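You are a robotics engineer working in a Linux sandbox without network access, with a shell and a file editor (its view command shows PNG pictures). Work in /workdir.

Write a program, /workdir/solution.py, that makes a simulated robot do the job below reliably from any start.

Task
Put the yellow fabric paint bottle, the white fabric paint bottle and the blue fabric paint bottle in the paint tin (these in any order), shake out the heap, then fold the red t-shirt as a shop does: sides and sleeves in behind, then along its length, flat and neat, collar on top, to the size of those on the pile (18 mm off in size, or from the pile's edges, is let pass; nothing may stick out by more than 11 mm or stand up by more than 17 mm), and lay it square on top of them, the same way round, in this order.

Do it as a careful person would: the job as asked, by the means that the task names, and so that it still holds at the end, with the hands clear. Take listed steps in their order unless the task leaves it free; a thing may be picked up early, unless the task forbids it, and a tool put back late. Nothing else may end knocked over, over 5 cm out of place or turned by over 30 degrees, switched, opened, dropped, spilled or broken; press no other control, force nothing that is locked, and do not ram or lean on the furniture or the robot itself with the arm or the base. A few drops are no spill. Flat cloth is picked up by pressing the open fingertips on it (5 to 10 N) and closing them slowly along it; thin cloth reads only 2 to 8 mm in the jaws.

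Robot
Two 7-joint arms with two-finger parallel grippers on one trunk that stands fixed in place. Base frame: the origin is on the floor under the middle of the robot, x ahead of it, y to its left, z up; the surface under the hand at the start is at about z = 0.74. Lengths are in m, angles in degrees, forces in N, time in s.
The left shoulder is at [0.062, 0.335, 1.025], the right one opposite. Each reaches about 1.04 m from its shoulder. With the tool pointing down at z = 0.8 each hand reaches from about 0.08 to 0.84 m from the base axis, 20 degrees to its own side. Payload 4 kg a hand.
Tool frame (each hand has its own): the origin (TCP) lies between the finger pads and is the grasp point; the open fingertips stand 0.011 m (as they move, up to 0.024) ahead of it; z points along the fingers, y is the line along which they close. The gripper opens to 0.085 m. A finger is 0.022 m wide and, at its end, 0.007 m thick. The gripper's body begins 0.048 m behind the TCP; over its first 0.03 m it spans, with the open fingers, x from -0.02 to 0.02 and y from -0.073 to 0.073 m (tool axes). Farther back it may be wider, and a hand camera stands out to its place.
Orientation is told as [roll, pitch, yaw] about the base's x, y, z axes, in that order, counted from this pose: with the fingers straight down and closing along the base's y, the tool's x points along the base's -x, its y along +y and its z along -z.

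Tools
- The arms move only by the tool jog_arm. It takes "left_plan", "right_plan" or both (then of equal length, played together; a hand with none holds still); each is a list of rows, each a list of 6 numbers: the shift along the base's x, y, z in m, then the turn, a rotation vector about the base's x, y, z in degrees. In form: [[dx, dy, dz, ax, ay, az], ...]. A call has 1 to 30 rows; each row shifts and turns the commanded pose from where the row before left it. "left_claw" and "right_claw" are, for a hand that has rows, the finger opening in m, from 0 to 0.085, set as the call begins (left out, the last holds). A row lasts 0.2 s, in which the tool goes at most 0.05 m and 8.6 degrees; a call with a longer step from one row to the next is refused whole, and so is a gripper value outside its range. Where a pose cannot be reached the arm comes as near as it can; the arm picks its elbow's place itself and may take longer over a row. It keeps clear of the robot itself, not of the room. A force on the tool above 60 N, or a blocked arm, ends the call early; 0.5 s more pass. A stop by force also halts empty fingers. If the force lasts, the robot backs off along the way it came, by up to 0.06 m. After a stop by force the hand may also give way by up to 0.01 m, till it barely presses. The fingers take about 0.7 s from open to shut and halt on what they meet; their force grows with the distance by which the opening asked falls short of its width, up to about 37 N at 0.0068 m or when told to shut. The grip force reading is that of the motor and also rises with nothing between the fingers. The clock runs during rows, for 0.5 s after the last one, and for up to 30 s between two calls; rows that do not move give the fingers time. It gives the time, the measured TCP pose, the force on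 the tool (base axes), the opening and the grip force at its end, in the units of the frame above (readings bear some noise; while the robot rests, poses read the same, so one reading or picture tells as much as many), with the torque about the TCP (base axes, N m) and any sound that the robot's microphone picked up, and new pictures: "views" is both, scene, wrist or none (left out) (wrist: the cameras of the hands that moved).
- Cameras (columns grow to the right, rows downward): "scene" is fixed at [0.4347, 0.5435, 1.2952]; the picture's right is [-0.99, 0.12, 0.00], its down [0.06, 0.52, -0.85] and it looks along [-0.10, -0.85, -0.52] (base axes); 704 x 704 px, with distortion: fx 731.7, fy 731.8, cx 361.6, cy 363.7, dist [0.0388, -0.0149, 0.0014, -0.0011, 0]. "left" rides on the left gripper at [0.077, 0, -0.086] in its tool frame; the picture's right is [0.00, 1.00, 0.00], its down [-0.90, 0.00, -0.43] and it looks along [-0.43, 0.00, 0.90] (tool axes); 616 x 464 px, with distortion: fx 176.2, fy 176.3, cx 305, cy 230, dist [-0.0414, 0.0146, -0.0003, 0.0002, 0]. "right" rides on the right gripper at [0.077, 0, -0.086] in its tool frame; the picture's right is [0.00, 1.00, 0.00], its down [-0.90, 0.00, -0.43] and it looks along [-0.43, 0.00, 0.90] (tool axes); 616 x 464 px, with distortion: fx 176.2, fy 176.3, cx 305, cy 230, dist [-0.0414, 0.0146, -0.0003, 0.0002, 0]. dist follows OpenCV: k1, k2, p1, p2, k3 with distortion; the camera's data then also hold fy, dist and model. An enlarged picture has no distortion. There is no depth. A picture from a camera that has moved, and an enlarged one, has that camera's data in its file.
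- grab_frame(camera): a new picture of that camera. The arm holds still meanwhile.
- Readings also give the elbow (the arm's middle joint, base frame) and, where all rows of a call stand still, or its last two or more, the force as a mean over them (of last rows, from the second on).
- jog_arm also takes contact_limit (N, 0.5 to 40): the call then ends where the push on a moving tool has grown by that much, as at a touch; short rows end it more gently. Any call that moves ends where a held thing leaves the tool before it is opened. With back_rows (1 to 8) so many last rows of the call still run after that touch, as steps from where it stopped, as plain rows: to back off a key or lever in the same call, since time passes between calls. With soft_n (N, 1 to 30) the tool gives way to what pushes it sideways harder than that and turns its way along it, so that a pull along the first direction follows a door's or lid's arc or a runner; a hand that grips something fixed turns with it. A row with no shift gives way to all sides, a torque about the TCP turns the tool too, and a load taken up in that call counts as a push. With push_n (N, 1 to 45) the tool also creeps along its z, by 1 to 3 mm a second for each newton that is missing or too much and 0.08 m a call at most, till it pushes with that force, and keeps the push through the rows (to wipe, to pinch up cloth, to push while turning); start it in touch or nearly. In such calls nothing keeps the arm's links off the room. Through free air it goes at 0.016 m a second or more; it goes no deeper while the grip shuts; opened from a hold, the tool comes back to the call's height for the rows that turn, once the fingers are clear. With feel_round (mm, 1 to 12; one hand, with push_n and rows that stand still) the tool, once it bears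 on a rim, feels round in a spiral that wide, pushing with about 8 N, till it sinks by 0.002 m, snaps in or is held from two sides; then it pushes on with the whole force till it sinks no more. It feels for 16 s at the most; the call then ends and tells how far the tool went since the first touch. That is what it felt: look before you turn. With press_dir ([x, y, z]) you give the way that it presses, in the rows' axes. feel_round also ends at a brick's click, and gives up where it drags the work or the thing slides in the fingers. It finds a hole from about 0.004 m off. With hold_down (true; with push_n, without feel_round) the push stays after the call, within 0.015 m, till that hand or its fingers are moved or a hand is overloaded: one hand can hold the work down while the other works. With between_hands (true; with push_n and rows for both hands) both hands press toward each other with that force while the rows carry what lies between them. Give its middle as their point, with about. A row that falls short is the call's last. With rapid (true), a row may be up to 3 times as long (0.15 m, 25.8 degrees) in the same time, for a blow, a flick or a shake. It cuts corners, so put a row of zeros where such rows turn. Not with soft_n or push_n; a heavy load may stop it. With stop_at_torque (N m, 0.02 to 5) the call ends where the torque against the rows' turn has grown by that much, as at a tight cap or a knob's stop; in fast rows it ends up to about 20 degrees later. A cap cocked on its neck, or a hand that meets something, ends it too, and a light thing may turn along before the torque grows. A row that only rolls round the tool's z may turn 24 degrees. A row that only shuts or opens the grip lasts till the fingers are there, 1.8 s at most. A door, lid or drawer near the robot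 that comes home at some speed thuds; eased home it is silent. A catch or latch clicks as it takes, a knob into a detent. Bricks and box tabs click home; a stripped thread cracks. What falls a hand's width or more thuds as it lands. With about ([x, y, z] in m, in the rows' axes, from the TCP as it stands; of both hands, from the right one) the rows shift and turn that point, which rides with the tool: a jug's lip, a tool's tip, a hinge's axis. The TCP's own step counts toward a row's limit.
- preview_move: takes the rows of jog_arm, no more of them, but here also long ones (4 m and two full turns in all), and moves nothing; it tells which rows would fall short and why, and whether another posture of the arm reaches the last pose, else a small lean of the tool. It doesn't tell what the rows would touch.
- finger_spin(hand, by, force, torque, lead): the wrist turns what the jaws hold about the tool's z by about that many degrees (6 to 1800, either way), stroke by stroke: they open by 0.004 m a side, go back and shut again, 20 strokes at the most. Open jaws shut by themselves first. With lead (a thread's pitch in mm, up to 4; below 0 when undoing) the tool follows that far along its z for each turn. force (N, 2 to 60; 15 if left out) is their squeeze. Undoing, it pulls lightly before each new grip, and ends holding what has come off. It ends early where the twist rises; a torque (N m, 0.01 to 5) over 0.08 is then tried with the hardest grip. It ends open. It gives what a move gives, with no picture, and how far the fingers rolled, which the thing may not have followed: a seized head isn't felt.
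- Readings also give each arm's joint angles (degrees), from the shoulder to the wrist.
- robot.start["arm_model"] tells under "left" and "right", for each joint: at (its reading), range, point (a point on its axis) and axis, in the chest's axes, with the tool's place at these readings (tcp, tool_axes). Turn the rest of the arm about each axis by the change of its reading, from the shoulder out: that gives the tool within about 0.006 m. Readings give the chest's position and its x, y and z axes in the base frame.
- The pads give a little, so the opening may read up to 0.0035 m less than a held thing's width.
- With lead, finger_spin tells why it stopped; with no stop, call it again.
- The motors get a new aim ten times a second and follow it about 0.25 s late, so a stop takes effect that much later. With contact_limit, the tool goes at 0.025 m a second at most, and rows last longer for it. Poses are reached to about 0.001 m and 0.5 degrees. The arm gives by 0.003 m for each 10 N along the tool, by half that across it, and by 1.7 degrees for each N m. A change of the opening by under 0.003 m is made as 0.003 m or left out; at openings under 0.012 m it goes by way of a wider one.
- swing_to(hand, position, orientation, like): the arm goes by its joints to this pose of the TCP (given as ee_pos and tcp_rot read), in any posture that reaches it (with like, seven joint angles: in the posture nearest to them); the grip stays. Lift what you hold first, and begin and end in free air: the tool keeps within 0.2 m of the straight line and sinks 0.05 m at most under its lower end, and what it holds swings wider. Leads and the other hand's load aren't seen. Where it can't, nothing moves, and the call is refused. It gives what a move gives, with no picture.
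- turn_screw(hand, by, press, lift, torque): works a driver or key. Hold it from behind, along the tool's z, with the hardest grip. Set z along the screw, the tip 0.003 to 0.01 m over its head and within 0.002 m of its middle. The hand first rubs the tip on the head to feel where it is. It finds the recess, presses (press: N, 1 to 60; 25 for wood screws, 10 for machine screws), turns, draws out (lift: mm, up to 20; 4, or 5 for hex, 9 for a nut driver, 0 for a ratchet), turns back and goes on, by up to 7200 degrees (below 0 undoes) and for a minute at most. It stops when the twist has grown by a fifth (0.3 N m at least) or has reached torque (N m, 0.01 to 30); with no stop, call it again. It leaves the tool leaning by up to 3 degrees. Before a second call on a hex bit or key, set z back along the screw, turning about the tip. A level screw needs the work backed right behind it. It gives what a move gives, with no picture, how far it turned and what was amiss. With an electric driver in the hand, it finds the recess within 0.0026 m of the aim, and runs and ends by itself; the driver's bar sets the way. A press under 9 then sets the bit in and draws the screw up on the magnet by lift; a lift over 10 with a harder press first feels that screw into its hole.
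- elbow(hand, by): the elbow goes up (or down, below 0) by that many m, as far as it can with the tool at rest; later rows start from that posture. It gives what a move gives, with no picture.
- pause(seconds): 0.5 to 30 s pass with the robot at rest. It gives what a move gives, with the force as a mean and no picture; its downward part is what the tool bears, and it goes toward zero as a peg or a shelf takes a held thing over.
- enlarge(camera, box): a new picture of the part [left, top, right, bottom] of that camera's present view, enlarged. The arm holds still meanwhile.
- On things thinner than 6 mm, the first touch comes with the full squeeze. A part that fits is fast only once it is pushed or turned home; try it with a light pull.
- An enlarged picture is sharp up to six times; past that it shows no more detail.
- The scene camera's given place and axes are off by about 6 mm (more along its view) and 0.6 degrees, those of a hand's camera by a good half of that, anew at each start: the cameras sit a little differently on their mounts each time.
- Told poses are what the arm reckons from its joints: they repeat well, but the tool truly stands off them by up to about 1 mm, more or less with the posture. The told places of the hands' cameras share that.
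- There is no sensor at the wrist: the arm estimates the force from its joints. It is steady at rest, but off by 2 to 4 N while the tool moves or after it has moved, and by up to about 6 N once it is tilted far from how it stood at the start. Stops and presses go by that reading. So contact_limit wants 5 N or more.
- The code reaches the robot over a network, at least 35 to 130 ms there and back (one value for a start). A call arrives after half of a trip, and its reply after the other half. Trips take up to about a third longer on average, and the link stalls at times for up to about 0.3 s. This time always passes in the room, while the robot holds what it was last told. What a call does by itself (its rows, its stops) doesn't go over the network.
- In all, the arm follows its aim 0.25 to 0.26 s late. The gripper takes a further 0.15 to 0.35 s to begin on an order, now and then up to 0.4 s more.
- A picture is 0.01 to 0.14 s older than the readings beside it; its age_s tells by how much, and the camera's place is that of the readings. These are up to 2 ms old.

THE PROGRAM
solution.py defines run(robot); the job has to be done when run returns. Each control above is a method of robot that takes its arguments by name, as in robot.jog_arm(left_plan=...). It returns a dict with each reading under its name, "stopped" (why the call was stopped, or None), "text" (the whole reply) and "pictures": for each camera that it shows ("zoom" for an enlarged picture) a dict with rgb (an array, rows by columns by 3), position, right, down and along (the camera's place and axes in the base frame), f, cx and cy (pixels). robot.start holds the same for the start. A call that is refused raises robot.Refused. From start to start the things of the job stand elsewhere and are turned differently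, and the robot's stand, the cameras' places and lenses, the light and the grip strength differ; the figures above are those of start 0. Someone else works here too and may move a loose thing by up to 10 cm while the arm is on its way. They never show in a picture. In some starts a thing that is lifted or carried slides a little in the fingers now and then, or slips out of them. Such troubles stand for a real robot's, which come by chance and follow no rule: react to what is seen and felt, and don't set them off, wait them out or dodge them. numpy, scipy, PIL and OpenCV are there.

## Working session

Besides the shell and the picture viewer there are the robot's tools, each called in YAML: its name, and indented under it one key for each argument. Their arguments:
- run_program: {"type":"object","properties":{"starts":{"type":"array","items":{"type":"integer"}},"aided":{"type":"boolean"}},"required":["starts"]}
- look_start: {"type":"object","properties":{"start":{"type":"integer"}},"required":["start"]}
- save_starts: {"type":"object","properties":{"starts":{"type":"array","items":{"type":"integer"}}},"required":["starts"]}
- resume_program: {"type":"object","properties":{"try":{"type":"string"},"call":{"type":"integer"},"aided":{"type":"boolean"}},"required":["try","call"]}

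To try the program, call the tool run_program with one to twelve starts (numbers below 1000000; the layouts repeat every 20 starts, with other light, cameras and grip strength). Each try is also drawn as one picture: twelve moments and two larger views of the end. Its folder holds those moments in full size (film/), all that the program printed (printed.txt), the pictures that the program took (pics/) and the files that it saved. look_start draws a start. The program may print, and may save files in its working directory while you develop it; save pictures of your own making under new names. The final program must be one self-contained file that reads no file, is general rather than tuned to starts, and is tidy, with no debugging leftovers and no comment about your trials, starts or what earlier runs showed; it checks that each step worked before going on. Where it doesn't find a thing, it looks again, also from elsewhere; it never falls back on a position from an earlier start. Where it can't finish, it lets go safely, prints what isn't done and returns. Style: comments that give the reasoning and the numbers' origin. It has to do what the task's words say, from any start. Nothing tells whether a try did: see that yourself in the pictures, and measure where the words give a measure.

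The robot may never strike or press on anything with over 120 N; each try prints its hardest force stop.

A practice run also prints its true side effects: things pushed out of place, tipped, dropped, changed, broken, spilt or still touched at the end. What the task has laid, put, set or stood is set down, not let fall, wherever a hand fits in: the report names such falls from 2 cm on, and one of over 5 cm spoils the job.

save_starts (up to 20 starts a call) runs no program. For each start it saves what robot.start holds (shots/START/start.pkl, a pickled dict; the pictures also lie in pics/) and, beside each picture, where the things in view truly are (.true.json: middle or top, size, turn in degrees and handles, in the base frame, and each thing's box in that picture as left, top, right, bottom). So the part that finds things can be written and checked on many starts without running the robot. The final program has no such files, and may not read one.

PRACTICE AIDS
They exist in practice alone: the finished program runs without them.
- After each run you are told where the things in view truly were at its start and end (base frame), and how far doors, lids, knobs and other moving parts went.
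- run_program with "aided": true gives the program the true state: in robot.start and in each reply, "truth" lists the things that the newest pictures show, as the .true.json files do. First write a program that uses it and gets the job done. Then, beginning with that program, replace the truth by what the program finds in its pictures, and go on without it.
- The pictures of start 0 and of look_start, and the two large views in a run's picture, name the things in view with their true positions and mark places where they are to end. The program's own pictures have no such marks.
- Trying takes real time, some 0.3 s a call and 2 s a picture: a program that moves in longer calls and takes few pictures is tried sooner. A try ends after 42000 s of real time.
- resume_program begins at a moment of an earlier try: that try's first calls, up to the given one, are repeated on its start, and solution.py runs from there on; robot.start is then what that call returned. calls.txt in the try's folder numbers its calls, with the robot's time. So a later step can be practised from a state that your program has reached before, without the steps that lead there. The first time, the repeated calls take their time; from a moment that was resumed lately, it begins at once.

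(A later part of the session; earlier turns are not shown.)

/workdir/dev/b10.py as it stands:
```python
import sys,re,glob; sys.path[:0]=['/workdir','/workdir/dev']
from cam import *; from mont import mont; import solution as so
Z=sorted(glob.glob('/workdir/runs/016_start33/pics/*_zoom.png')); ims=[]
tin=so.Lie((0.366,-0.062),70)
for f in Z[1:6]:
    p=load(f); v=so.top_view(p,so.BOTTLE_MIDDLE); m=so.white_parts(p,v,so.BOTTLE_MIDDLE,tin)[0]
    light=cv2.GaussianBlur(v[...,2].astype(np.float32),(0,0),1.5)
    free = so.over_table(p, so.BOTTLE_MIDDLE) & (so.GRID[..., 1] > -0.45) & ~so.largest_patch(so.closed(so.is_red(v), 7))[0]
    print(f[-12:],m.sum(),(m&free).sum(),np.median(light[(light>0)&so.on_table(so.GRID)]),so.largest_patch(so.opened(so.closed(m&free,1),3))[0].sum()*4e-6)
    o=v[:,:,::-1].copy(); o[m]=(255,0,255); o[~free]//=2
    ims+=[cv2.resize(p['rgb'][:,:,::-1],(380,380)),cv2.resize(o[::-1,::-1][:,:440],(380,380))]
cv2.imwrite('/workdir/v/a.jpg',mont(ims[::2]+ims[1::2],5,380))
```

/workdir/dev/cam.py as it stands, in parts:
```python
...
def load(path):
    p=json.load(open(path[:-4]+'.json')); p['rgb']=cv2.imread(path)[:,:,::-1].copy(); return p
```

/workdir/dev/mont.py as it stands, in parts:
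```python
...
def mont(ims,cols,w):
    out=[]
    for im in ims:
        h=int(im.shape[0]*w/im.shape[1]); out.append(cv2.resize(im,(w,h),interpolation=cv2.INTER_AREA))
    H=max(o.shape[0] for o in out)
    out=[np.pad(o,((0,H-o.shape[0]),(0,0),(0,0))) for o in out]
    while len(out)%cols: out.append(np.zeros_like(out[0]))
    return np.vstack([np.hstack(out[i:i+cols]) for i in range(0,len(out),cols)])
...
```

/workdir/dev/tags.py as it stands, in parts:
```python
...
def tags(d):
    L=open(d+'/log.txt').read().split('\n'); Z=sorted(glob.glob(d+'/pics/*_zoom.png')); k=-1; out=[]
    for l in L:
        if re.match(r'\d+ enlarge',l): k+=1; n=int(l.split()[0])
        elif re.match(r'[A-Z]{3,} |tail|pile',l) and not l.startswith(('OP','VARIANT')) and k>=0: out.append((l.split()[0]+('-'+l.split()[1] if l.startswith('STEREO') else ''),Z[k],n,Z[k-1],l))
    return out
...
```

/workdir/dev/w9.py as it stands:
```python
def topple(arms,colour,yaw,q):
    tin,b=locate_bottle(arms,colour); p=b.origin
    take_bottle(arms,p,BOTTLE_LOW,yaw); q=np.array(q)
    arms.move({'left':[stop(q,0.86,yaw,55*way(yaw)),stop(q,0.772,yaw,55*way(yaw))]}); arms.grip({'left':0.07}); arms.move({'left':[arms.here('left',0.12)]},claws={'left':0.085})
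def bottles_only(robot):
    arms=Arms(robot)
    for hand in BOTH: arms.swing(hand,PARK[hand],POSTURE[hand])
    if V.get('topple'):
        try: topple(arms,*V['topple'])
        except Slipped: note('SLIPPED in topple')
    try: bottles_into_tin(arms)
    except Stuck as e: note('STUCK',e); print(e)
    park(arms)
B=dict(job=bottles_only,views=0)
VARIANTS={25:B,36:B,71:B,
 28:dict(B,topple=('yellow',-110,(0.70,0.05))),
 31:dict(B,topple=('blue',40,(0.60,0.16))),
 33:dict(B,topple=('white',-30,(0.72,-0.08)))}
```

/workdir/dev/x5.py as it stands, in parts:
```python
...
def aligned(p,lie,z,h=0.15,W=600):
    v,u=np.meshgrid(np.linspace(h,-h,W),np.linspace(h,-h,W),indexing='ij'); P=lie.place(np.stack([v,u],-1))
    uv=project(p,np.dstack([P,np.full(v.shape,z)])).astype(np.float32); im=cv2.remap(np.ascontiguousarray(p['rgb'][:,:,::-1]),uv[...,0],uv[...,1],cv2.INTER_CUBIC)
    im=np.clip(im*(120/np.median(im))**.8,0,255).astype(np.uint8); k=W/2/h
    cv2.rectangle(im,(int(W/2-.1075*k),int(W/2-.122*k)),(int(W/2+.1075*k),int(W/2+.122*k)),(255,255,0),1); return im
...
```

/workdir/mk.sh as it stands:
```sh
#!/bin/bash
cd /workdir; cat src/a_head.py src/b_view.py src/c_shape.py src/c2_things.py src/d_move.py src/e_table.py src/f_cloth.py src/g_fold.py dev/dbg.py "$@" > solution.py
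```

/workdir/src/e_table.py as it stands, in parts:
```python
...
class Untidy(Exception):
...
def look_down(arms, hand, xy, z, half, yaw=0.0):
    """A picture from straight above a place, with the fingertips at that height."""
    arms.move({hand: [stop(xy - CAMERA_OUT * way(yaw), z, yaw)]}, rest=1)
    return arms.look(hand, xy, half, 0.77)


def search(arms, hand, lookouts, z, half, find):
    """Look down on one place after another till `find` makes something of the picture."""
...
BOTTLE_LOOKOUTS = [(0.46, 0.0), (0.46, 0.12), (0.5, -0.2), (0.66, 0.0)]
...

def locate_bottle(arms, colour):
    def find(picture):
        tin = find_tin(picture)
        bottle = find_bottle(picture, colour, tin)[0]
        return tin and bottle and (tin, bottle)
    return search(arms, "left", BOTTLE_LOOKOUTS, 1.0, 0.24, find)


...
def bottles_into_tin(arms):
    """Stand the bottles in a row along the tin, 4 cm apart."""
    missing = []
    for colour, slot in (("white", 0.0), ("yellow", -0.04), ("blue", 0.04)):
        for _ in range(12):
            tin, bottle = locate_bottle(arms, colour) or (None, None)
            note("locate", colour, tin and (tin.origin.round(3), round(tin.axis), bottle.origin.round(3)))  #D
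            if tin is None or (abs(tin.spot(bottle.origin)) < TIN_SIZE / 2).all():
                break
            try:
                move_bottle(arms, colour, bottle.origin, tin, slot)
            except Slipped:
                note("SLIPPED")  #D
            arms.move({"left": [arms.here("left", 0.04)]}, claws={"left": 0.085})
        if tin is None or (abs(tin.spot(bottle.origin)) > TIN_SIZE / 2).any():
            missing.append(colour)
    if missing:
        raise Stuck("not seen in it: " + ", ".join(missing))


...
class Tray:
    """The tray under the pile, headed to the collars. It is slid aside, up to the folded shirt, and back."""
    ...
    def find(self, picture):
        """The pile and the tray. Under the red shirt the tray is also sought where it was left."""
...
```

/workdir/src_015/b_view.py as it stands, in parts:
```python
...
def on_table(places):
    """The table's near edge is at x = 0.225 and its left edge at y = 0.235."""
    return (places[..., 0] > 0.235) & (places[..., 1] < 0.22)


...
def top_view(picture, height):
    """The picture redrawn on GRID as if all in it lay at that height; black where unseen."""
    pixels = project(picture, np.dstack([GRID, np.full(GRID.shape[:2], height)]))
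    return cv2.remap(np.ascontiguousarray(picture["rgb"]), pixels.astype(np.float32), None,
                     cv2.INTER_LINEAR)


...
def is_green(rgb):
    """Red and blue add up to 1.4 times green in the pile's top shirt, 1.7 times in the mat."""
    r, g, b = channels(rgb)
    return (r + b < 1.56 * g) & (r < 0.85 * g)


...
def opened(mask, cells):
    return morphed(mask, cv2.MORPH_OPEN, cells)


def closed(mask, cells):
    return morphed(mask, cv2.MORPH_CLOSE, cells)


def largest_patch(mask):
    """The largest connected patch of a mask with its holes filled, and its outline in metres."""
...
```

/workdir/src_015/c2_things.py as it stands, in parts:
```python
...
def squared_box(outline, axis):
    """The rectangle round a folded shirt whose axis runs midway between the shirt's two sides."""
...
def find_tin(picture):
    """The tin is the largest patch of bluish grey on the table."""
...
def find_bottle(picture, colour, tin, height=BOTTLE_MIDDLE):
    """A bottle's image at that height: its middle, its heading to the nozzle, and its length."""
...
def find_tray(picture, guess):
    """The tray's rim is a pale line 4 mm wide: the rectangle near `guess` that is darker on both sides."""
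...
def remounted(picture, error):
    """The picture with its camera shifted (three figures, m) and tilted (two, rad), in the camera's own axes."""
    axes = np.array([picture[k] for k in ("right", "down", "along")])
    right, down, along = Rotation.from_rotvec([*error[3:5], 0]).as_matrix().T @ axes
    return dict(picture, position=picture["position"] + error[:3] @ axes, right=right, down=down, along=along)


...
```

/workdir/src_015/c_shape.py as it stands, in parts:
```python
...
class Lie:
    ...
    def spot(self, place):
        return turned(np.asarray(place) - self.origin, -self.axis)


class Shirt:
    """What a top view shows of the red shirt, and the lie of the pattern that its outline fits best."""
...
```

View /workdir/v/a.jpg

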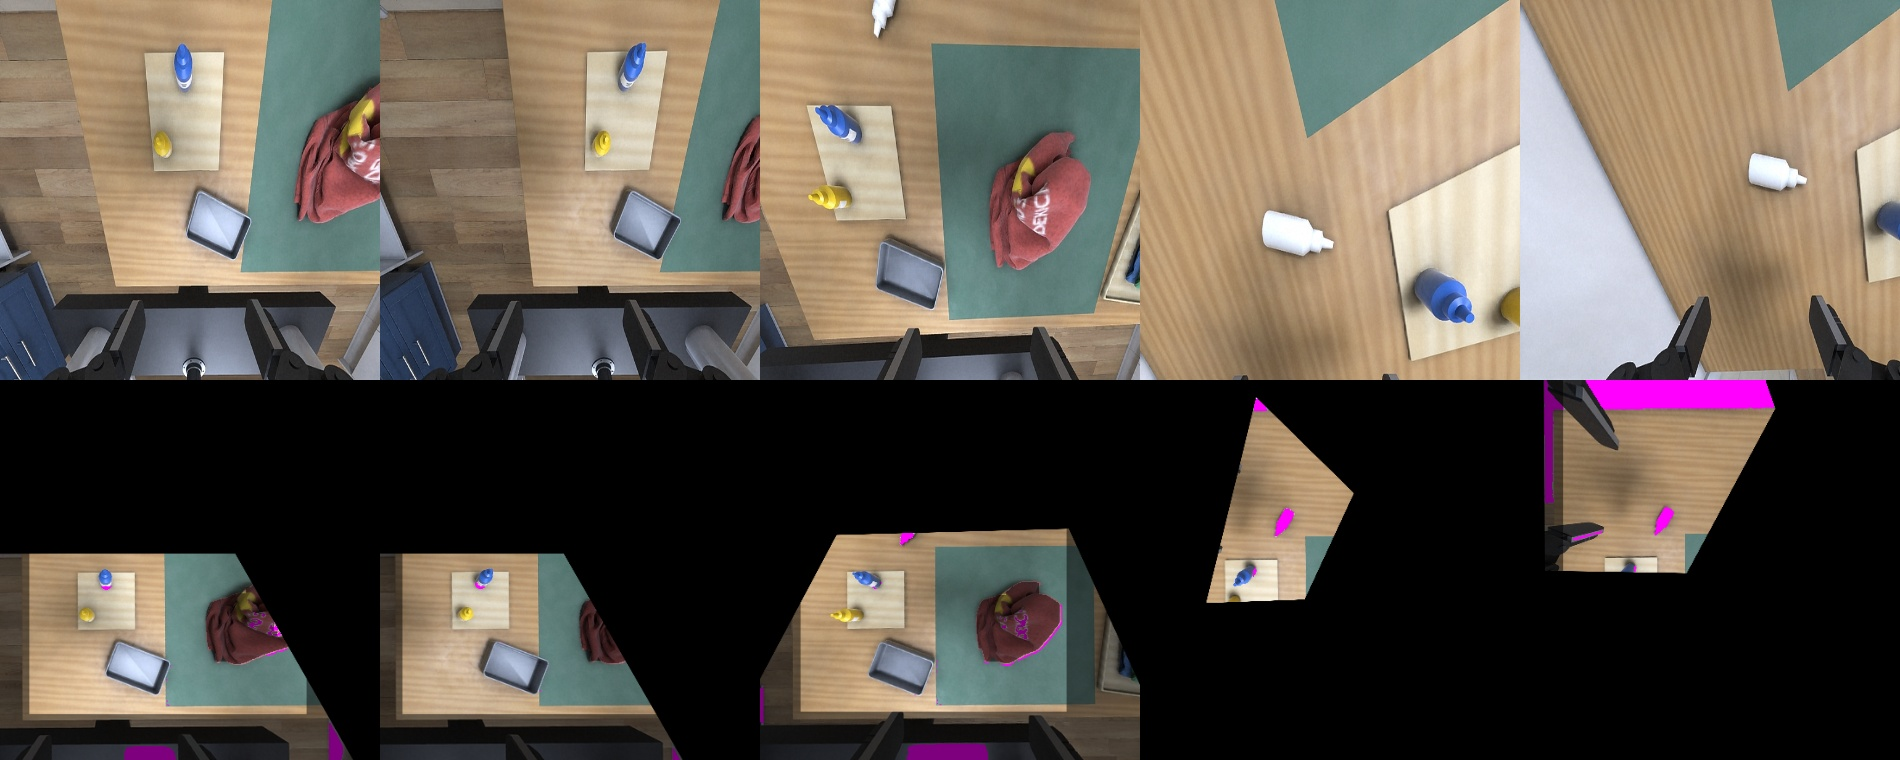

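```bash
cd /workdir; grep -v enlarge runs/016_start28/log.txt | cut -c1-170 | sed -n 28,85p; python3 - <<'E'
import sys,glob; sys.path[:0]=['/workdir','/workdir/dev']
from cam import *; from mont import mont
Z=sorted(glob.glob('/workdir/runs/016_start28/pics/*_zoom.png'))
cv2.imwrite('/workdir/v/a.jpg',mont([cv2.resize(cv2.imread(f),(300,240)) for f in Z[:30]],6,300))
E
```

```text
24 jog_a t=54.9 real=220   | l [0.383, 0.0, 1.024] F[-0.1, -2.6, -1.2] w0.0299
26 jog_a t=58.0 real=237   | l [0.356, 0.059, 0.888] F[0.1, -1.8, -1.4] w0.0299
27 jog_a t=59.2 real=243   | l [0.355, 0.061, 0.832] F[-0.4, -0.7, -2.1] w0.0299
28 jog_a t=61.6 real=255 {'contact_limit': 6}  | l [0.357, 0.06, 0.788] F[-0.5, -2.3, 1.7] w0.0299
29 jog_a t=62.7 real=261 {'left_claw': 0.046}  | l [0.356, 0.06, 0.787] F[-0.6, -3.3, -0.4] w0.0455
      true paint tin [0.351, 0.058] -90.0
30 jog_a t=63.9 real=265   | l [0.356, 0.061, 0.889] F[-0.3, -1.1, -1.4] w0.0455
31 jog_a t=65.2 real=269 {'left_claw': 0.085}  | l [0.356, 0.06, 0.929] F[-1.6, -2.0, -0.5] w0.0853
32 jog_a t=68.2 real=281   | l [0.383, -0.001, 1.024] F[0.6, -3.4, -0.9] w0.0853
locate white (([0.357, 0.06 ]), 90, ([0.358, 0.067]))
34 jog_a t=69.3 real=289   | l [0.383, -0.0, 1.023] F[0.4, -2.9, -0.8] w0.0853
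36 jog_a t=70.9 real=295   | l [0.383, 0.121, 1.024] F[-2.6, -3.4, -2.1] w0.0853
38 jog_a t=73.4 real=306   | l [0.422, -0.199, 1.024] F[-0.2, -2.2, -1.0] w0.0853
40 jog_a t=75.7 real=315   | l [0.584, 0.001, 1.024] F[0.1, -4.2, -0.7] w0.0853
locate yellow (([0.355, 0.061]), 90, ([0.715, 0.051]))
42 jog_a t=78.8 real=327   | l [0.715, 0.128, 0.889] F[-0.9, -3.0, -1.0] w0.0853
bottle yellow (([0.714, 0.048]), 82) 0.07
44 jog_a t=80.5 real=335 {'left_claw': 0.06}  | l [0.708, 0.05, 0.852] F[0.2, -1.3, -0.6] w0.0603
45 jog_a t=84.2 real=347 {'contact_limit': 8}  | l [0.714, 0.049, 0.772] F[0.4, -2.3, -2.1] w0.0603
46 jog_a t=85.8 real=354 {'left_claw': 0.026}  | l [0.714, 0.049, 0.772] F[-0.2, -1.9, -2.4] w0.0299
47 jog_a t=87.3 real=363   | l [0.712, 0.048, 0.889] F[-2.2, -1.2, 0.4] w0.0299
48 jog_a t=90.1 real=379   | l [0.7, 0.12, 0.889] F[-0.4, -2.8, -2.0] w0.0299
49 jog_a t=91.5 real=388   | l [0.7, 0.12, 0.813] F[-0.1, -2.7, -4.0] w0.0299
50 jog_a t=94.1 real=401 {'contact_limit': 6} stopped in row 1 (left hand): the force on the tool changed by as much as was asked; the commanded pose now li | l [0.7, 0.1
51 jog_a t=95.2 real=406 {'left_claw': 0.046}  | l [0.7, 0.12, 0.773] F[-0.9, -0.7, 0.0] w0.0455
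52 jog_a t=96.4 real=411   | l [0.7, 0.12, 0.889] F[0.2, -1.7, -1.9] w0.0455
53 jog_a t=97.7 real=415 {'left_claw': 0.085}  | l [0.699, 0.12, 0.929] F[-1.8, -2.0, -1.9] w0.0853
54 jog_a t=100.1 real=423   | l [0.383, 0.0, 1.023] F[-1.3, -2.4, -0.4] w0.0853
56 jog_a t=101.6 real=429   | l [0.383, 0.12, 1.024] F[0.4, -3.4, -0.1] w0.0853
58 jog_a t=104.2 real=440   | l [0.422, -0.2, 1.024] F[-1.6, -2.4, 0.3] w0.0853
60 jog_a t=106.5 real=448   | l [0.584, 0.001, 1.023] F[0.8, 0.5, -2.1] w0.0853
locate yellow (([0.357, 0.062]), 91, ([0.697, 0.109]))
62 jog_a t=109.6 real=461   | l [0.696, 0.186, 0.89] F[-1.1, -4.4, -1.5] w0.0853
bottle yellow (([0.696, 0.112]), 162) 0.072
64 jog_a t=112.7 real=473 {'left_claw': 0.06}  | l [0.626, 0.135, 0.809] F[-0.2, -1.6, -0.7] w0.0603
65 jog_a t=116.5 real=488 {'contact_limit': 8}  | l [0.689, 0.115, 0.762] F[0.2, -3.1, -1.0] w0.0603
66 jog_a t=118.1 real=496 {'left_claw': 0.026}  | l [0.69, 0.116, 0.763] F[-0.3, -2.7, -0.1] w0.0299
67 jog_a t=119.5 real=504   | l [0.688, 0.115, 0.878] F[-0.3, -3.4, -1.6] w0.0299
68 jog_a t=123.8 real=532   | l [0.699, 0.133, 0.884] F[-0.7, -0.5, -1.9] w0.0299
69 jog_a t=125.1 real=540   | l [0.7, 0.134, 0.808] F[-0.9, -3.4, -1.9] w0.0299
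70 jog_a t=127.5 real=552 {'contact_limit': 6} stopped in row 1 (left hand): the force on the tool changed by as much as was asked; the commanded pose now li | l [0.7, 0.
71 jog_a t=128.7 real=557 {'left_claw': 0.046}  | l [0.699, 0.134, 0.774] F[-0.9, -2.4, 0.9] w0.0455
72 jog_a t=130.6 real=564   | l [0.7, 0.12, 0.889] F[-1.1, -2.4, -0.8] w0.0455
73 jog_a t=131.9 real=569 {'left_claw': 0.085}  | l [0.7, 0.12, 0.929] F[-1.9, -3.2, -0.3] w0.0853
74 jog_a t=135.0 real=580   | l [0.382, 0.001, 1.024] F[-1.2, -2.2, -0.3] w0.0853
76 jog_a t=136.5 real=587   | l [0.383, 0.12, 1.024] F[-1.0, -3.5, -0.6] w0.0853
78 jog_a t=138.9 real=596   | l [0.422, -0.2, 1.023] F[-0.7, -2.4, -0.7] w0.0853
80 jog_a t=141.2 real=606   | l [0.584, 0.0, 1.024] F[-1.6, -2.8, 0.5] w0.0853
locate yellow (([0.357, 0.06 ]), 89, ([0.705, 0.122]))
82 jog_a t=144.4 real=619   | l [0.706, 0.2, 0.889] F[-2.4, -2.1, -0.2] w0.0853
bottle yellow (([0.701, 0.121]), 0) 0.032
84 jog_a t=145.9 real=625 {'left_claw': 0.06}  | l [0.7, 0.12, 0.869] F[0.0, -1.7, -1.1] w0.0603
again [0.701 0.118]
86 jog_a t=146.8 real=629 {'left_claw': 0.06}  | l [0.701, 0.121, 0.871] F[-0.1, -2.7, -1.0] w0.0603
87 jog_a t=150.6 real=642 {'contact_limit': 8}  | l [0.7, 0.12, 0.79] F[-1.8, -1.8, -1.3] w0.0603
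88 jog_a t=152.2 real=649 {'left_claw': 0.026}  | l [0.7, 0.121, 0.79] F[-3.7, -1.3, -1.2] w0.0296
89 jog_a t=153.6 real=656   | l [0.7, 0.121, 0.888] F[-0.4, -1.0, -2.2] w0.0296
90 jog_a t=156.8 real=675   | l [0.358, 0.1, 0.889] F[-0.6, -1.7, 0.3] w0.0296
```

View /workdir/v/a.jpg

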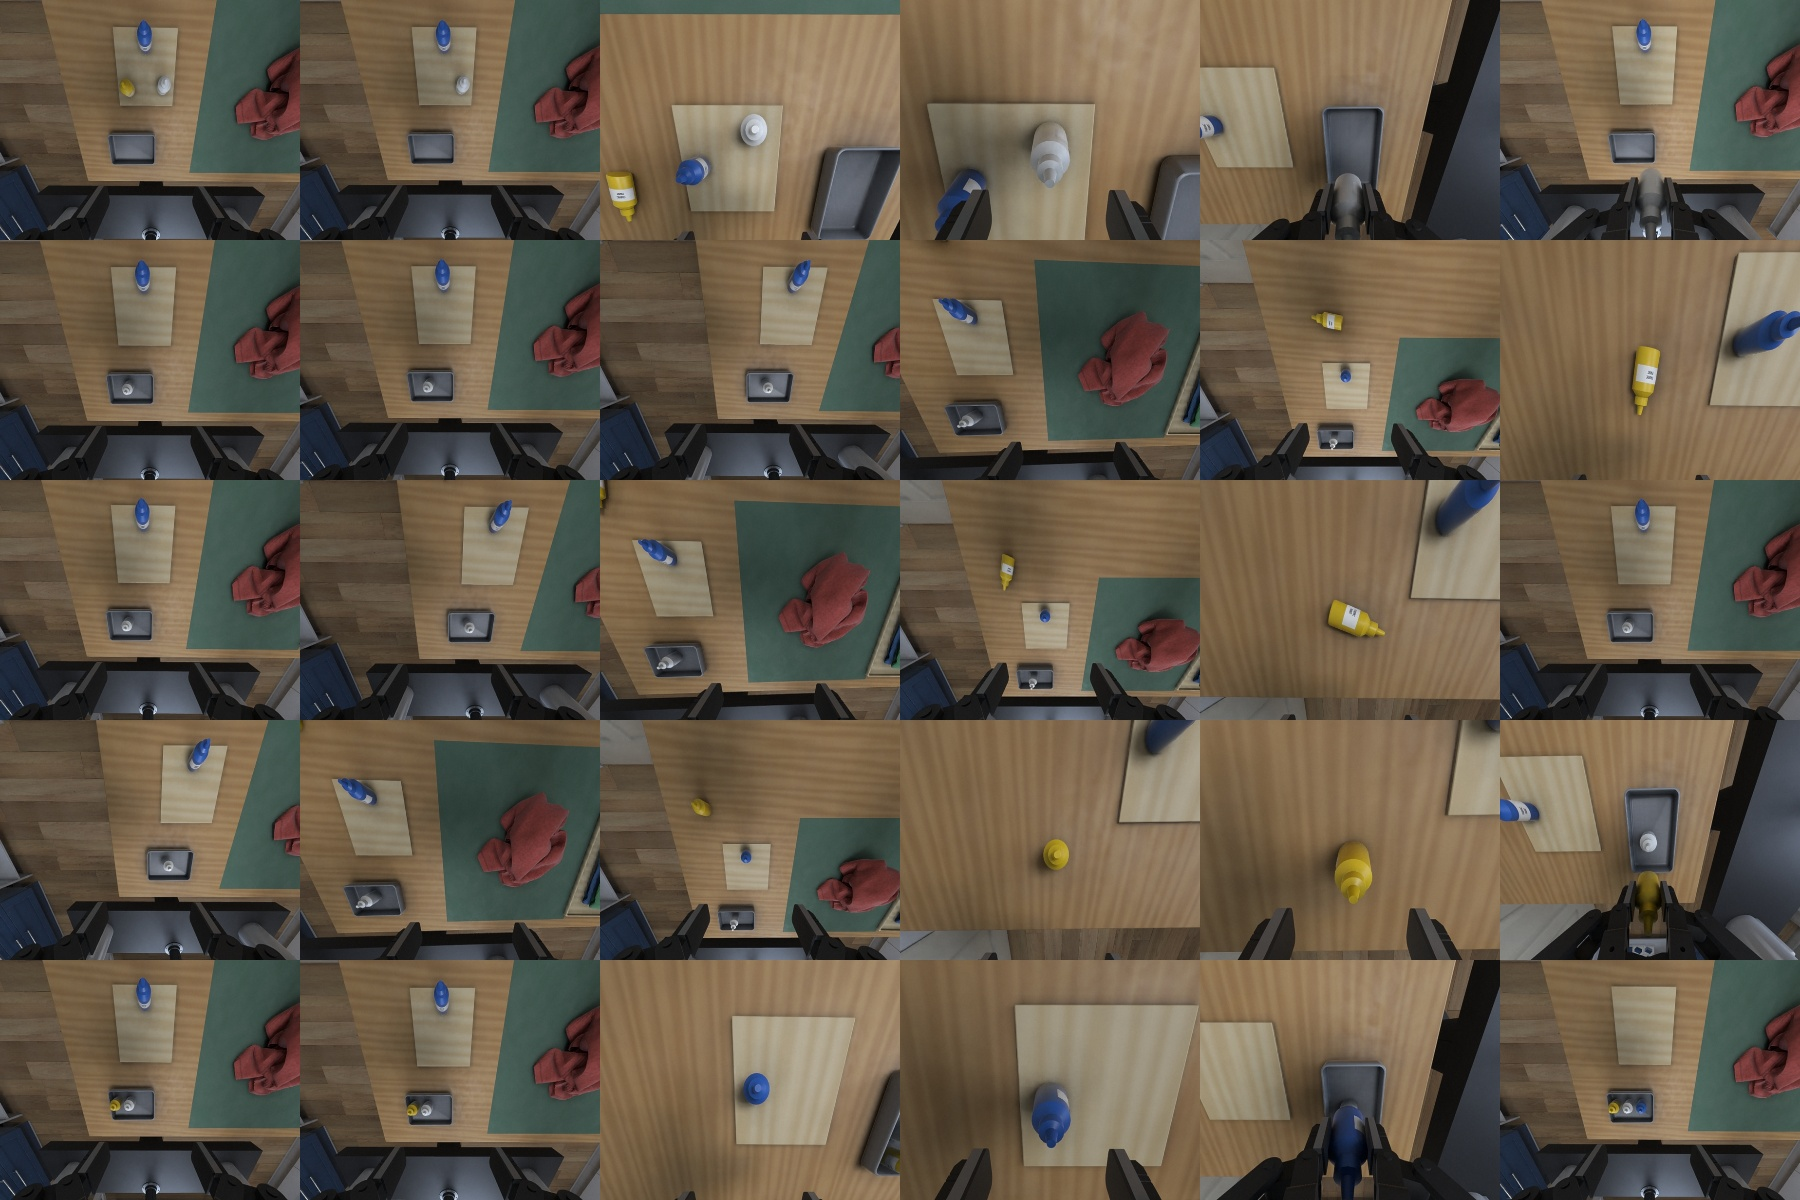

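```bash
cd /workdir; python3 - <<'E'
def sub(f,a,b):
    s=open(f).read(); assert s.count(a)==1,(f,a,s.count(a)); open(f,'w').write(s.replace(a,b))
e='src/e_table.py'
sub(e,'''    def find(picture):
        tin = find_tin(picture)
        bottle = find_bottle(picture, colour, tin)[0]
        return tin and bottle and (tin, bottle)
    return search(arms, "left", BOTTLE_LOOKOUTS, 1.0, 0.24, find)
''','''    """The tin and a bottle, which need not show in the same picture."""
    tin = None
    for xy in BOTTLE_LOOKOUTS:
        picture = look_down(arms, "left", np.array(xy), 1.0, 0.24)
        tin = tin or find_tin(picture)
        bottle = tin and find_bottle(picture, colour, tin)[0]
        if bottle:
            return tin, bottle
    return None, None
''')
sub(e,"locate_bottle(arms, colour) or (None, None)","locate_bottle(arms, colour)")
sub('src/b_view.py','''    """The table's near edge is at x = 0.225 and its left edge at y = 0.235."""
    return (places[..., 0] > 0.235) & (places[..., 1] < 0.22)''','''    """The table runs from x = 0.225 to the white wall at 1.05, and its left edge is at y = 0.235."""
    return (places[..., 0] > 0.235) & (places[..., 0] < 1.0) & (places[..., 1] < 0.22)''')
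E
./mk.sh dev/w9.py; python3 dev/b10.py; cat dev/hm.py; python3 dev/hm.py v/a.jpg 'STEREO-(packet|laid|home)' 015_start60 015_start64 015_start67; grep -h 'STEREO home' runs/015_start6[047]/log.txt | cut -c1-900
```

```text
018_zoom.png 1625 118 125.41353 0.0
020_zoom.png 110 45 118.70153 0.0
022_zoom.png 2990 324 114.06165 0.000448
025_zoom.png 537 392 114.052475 0.001316
027_zoom.png 8617 472 103.51783 0.001276
"""hm.py out regex run... : height maps of the red shirt from the stereo pairs"""
import sys,re; sys.path[:0]=['/workdir','/workdir/dev']
from cam import *; from mont import mont; from tags import tags; import solution as so
def height(f1,f2,mount,lo,hi,h=0.15,res=0.001):
    p,q=(so.remounted(load(f),mount) for f in(f1,f2)); mid=(lo+hi)/2
    s=so.Shirt(so.top_view(q,mid)); x,y=(s.points.min(0)+s.points.max(0))/2; box=((x-h,x+h),(y-h,y+h))
    zs=np.arange(lo,hi,0.001); C=[]
    def hp(im):
        g=im.astype(np.float32)[...,2]; g=cv2.GaussianBlur(g,(0,0),0.7)-cv2.GaussianBlur(g,(0,0),4); return g/np.sqrt(cv2.GaussianBlur(g*g,(0,0),4)+.5)
    for z in zs: C.append(cv2.GaussianBlur(hp(topview(p,z,*box,res,False))*hp(topview(q,z,*box,res,False)),(0,0),6))
    C=np.array(C); Z=zs[C.argmax(0)]; Z=cv2.medianBlur(Z.astype(np.float32),5)
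    im=topview(q,mid,*box,res,False); m=so.grown(so.largest_patch(so.closed(so.is_red(im[...,::-1]),2))[0],0); m=~so.grown(~m,6)
    return Z,m,im
if __name__=='__main__':
    ims=[]
    for r in sys.argv[3:]:
        d='/workdir/runs/'+r; mt=np.array(re.search(r'mount \[(.*)\]',open(d+'/log.txt').read())[1].split(),float); mt[2]=0
        for t in tags(d):
            if re.fullmatch(sys.argv[2],t[0]):
                base=0.74 if 'packet' in t[0] else 0.787
                Z,m,im=height(t[3],t[1],mt,base-0.004,base+0.046); H=(Z-base)*1000
                print(r,t[0],np.percentile(H[m],[5,25,50,75,90,99]).round(),re.search(r"top_z': (\S+),",t[4]) and round(float(re.search(r"top_z': (\S+),",t[4])[1])-base,3))
                c=cv2.applyColorMap(np.clip(H*255/45,0,255).astype(np.uint8),cv2.COLORMAP_TURBO); c[~m]=im[~m]; cv2.putText(c,r[9:]+t[0][6:],(5,15),0,0.5,(255,255,255),1); ims.append(c)
    cv2.imwrite(sys.argv[1],mont(ims,4,400))
015_start60 STEREO-packet [13. 20. 26. 33. 37. 46.] 0.053
015_start60 STEREO-laid [ 8. 14. 19. 24. 29. 33.] 0.039
015_start60 STEREO-home [14. 22. 27. 32. 36. 39.] 0.039
015_start64 STEREO-packet [14. 21. 26. 30. 34. 43.] 0.043
015_start64 STEREO-laid [-2.  5.  9. 14. 16. 19.] 0.034
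015_start64 STEREO-home [11. 20. 23. 28. 30. 36.] 0.034
015_start67 STEREO-packet [12. 19. 23. 27. 29. 33.] 0.035
015_start67 STEREO-laid [ 6. 15. 18. 21. 24. 29.] 0.035
015_start67 STEREO-home [ 8. 18. 21. 24. 28. 33.] 0.035
STEREO home {'centre': [0.389, -0.682, 0.801], 'corners': [[0.28, -0.785, 0.798], [0.504, -0.789, 0.785], [0.523, -0.613, 0.794], [0.293, -0.576, 0.811]], 'top_z': 0.826, 'own_corners': [[0.496, -0.668, 0.796], [0.507, -0.746, 0.803], [0.389, -0.744, 0.802], [0.371, -0.632, 0.796]], 'lies_open': 0.28, 'neck': [0.501, -0.681, 0.799]}
STEREO home {'centre': [0.415, -0.744, 0.799], 'corners': [[0.298, -0.66, 0.803], [0.33, -0.863, 0.789], [0.553, -0.822, 0.777], [0.529, -0.63, 0.789]], 'top_z': 0.821, 'own_corners': [[0.529, -0.7, 0.792], [0.544, -0.796, 0.804], [0.415, -0.785, 0.792], [0.397, -0.67, 0.796]], 'lies_open': 0.28, 'neck': [0.523, -0.728, 0.793]}
STEREO home {'centre': [0.422, -0.679, 0.799], 'corners': [[0.316, -0.772, 0.797], [0.539, -0.797, 0.779], [0.569, -0.597, 0.794], [0.331, -0.562, 0.808]], 'top_z': 0.822, 'own_corners': [[0.551, -0.668, 0.799], [0.545, -0.737, 0.799], [0.445, -0.736, 0.799], [0.381, -0.648, 0.794]], 'lies_open': 0.29, 'neck': [0.526, -0.672, 0.802]}
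```

View /workdir/v/a.jpg

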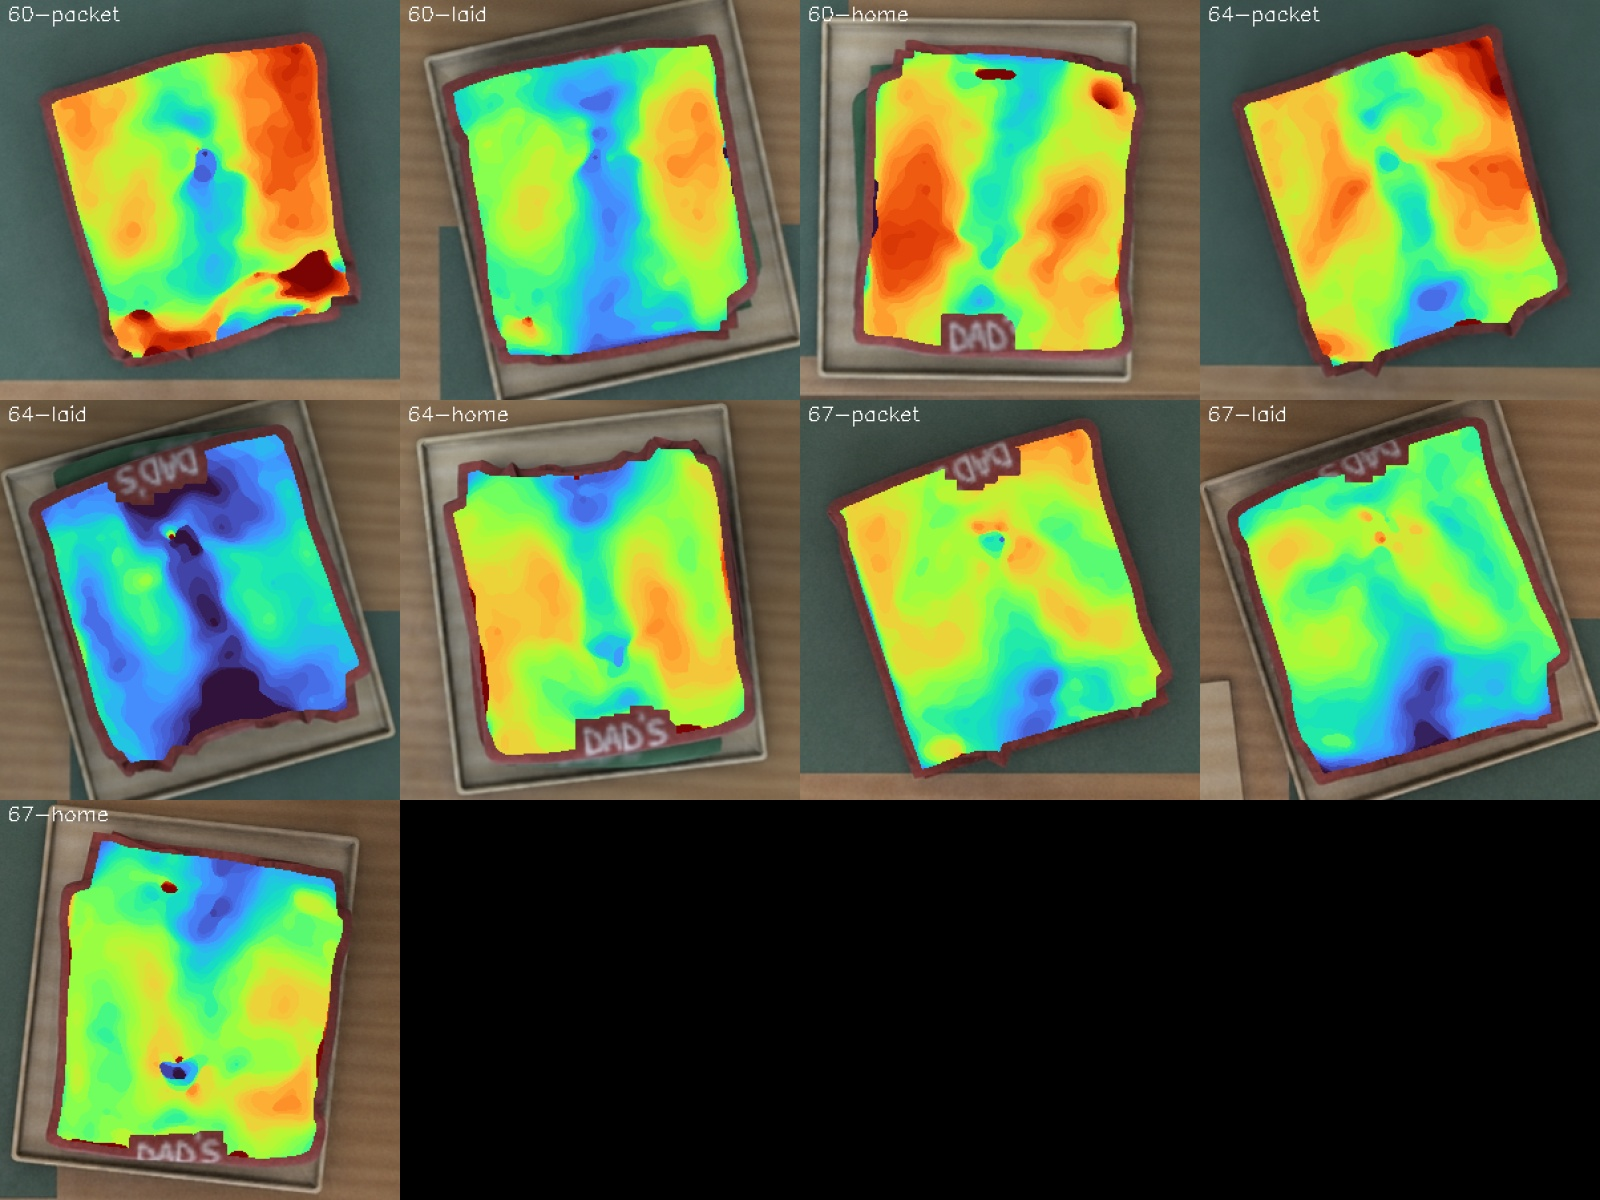

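```bash
cd /workdir; cat > dev/x6.py <<'E'
import sys,re; sys.path[:0]=['/workdir','/workdir/dev']
from cam import *; from mont import mont; from tags import tags; import solution as so; from x5 import aligned
ims=[]
for r in sys.argv[1:]:
    d='/workdir/runs/'+r; mt=np.array(re.search(r'mount \[(.*)\]',open(d+'/log.txt').read())[1].split(),float); T=tags(d)
    p0=so.remounted(load([t for t in T if t[0]=='pile'][0][1]),mt); pile,tray=so.Tray(None).find(p0)
    g=so.largest_patch(so.opened(so.closed(so.is_green(so.top_view(p0,0.782)),1),2))[1]
    print(r,'green',so.squared_box(g,pile.axis)[1].round(3),tray.spot(pile.origin).round(3),round(pile.axis-tray.axis,1))
    ims.append(aligned(p0,tray,0.782,h=0.18,W=450))
    for t in T:
        if t[0]=='STEREO-home':
            for f in(t[3],t[1]):
                p=so.remounted(load(f),mt); s=so.Shirt(so.top_view(p,0.802)); b,size=so.squared_box(s.outline,pile.axis); tr=so.find_tray(p,b) or tray
                print('  home',size.round(3),tr.spot(b.origin).round(3),round(b.axis-tr.axis,1))
            ims.append(aligned(p,tr,0.802,h=0.18,W=450))
cv2.imwrite('/workdir/v/a.jpg',mont(ims[::2]+ims[1::2],len(ims)//2,450),[1,90])
E
python3 dev/x6.py 015_start60 015_start64 015_start67
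```

```text
015_start60 green [0.229 0.205] [-0.002 -0.003] 0.6
  home [0.24  0.214] [-0.    -0.013] -2.7
  home [0.24  0.215] [-0.001 -0.015] -2.9
015_start64 green [0.23  0.207] [-0.002 -0.002] 1.1
  home [0.239 0.22 ] [ 0.    -0.003] 2.4
  home [0.238 0.218] [ 0.    -0.002] 1.8
015_start67 green [0.231 0.207] [-0.004 -0.004] 1.1
  home [0.25  0.229] [-0.001 -0.005] 0.6
  home [0.251 0.228] [-0.001 -0.006] 0.8
```

View /workdir/v/a.jpg

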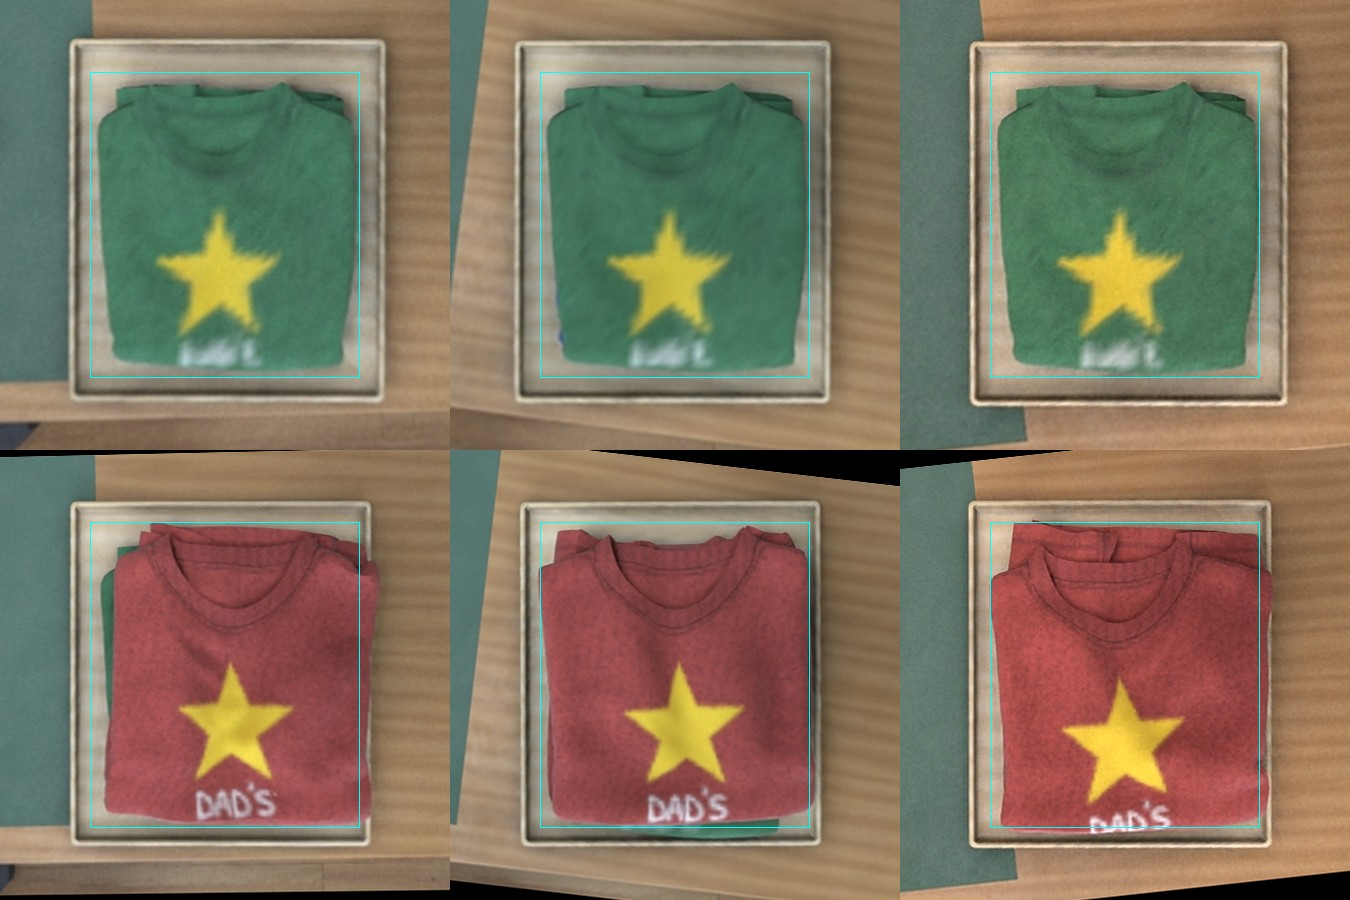

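```bash
cd /workdir; python3 - <<'E'
import json,glob
seen=set()
for f in sorted(glob.glob('/workdir/shots/*/pics/*.true.json')+glob.glob('/workdir/shots/*/*.true.json')+glob.glob('/workdir/start0/pics/*.true.json')):
    for t in json.load(open(f))['things']:
        if 'folded' in t['name'] or 'goal' in t['name'] or 'tray' in t['name'] or 'red' in t['name']:
            k=(t['name'],str(t.get('size')))
            if k not in seen: seen.add(k); print(f[9:],t)
E
grep -h "STEREO packet" runs/015_start6[047]/log.txt | cut -c1-400
```

```text
shots/0/pics/000_left.true.json {'name': 'red t-shirt', 'centre': [0.485, -0.362, 0.777], 'corners': [[0.378, -0.364, 0.743], [0.505, -0.461, 0.754], [0.582, -0.36, 0.806], [0.464, -0.238, 0.75]], 'top_z': 0.859, 'own_corners': [[0.497, -0.43, 0.742], [0.468, -0.385, 0.742], [0.475, -0.252, 0.741], [0.548, -0.376, 0.745]], 'lies_open': 0.16, 'neck': [0.492, -0.328, 0.798], 'box': [16, 95, 162, 210]}
shots/1/pics/000_left.true.json {'name': 'folded green t-shirt', 'centre': [0.44, -0.696, 0.777], 'size': [0.215, 0.244, 0.021], 'yaw': -69.0, 'tilt': 0, 'foot_top_z': [0.767, 0.787]}
shots/1/pics/000_left.true.json {'name': 'folded blue t-shirt', 'centre': [0.446, -0.69, 0.756], 'size': [0.215, 0.244, 0.021], 'yaw': -70.0, 'tilt': 0, 'foot_top_z': [0.744, 0.768]}
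shots/1/pics/000_left.true.json {'name': 'shirt tray', 'centre': [0.443, -0.695, 0.747], 'size': [0.27, 0.31, 0.015], 'yaw': -70.0, 'tilt': 0, 'foot_top_z': [0.74, 0.755]}
STEREO packet {'centre': [0.408, -0.361, 0.756], 'corners': [[0.272, -0.295, 0.742], [0.313, -0.465, 0.743], [0.527, -0.435, 0.754], [0.477, -0.233, 0.765]], 'top_z': 0.793, 'own_corners': [[0.318, -0.404, 0.756], [0.286, -0.34, 0.759], [0.391, -0.302, 0.755], [0.446, -0.403, 0.75]], 'lies_open': 0.26, 'neck': [0.334, -0.381, 0.775]}
STEREO packet {'centre': [0.397, -0.332, 0.754], 'corners': [[0.255, -0.275, 0.742], [0.319, -0.466, 0.743], [0.521, -0.399, 0.759], [0.471, -0.205, 0.753]], 'top_z': 0.783, 'own_corners': [[0.3, -0.393, 0.756], [0.276, -0.294, 0.764], [0.396, -0.291, 0.745], [0.432, -0.399, 0.749]], 'lies_open': 0.27, 'neck': [0.286, -0.361, 0.748]}
STEREO packet {'centre': [0.405, -0.331, 0.753], 'corners': [[0.257, -0.267, 0.744], [0.319, -0.464, 0.751], [0.536, -0.402, 0.75], [0.47, -0.201, 0.75]], 'top_z': 0.775, 'own_corners': [[0.3, -0.39, 0.756], [0.279, -0.328, 0.751], [0.368, -0.288, 0.752], [0.46, -0.342, 0.747]], 'lies_open': 0.28, 'neck': [0.304, -0.379, 0.756]}
```

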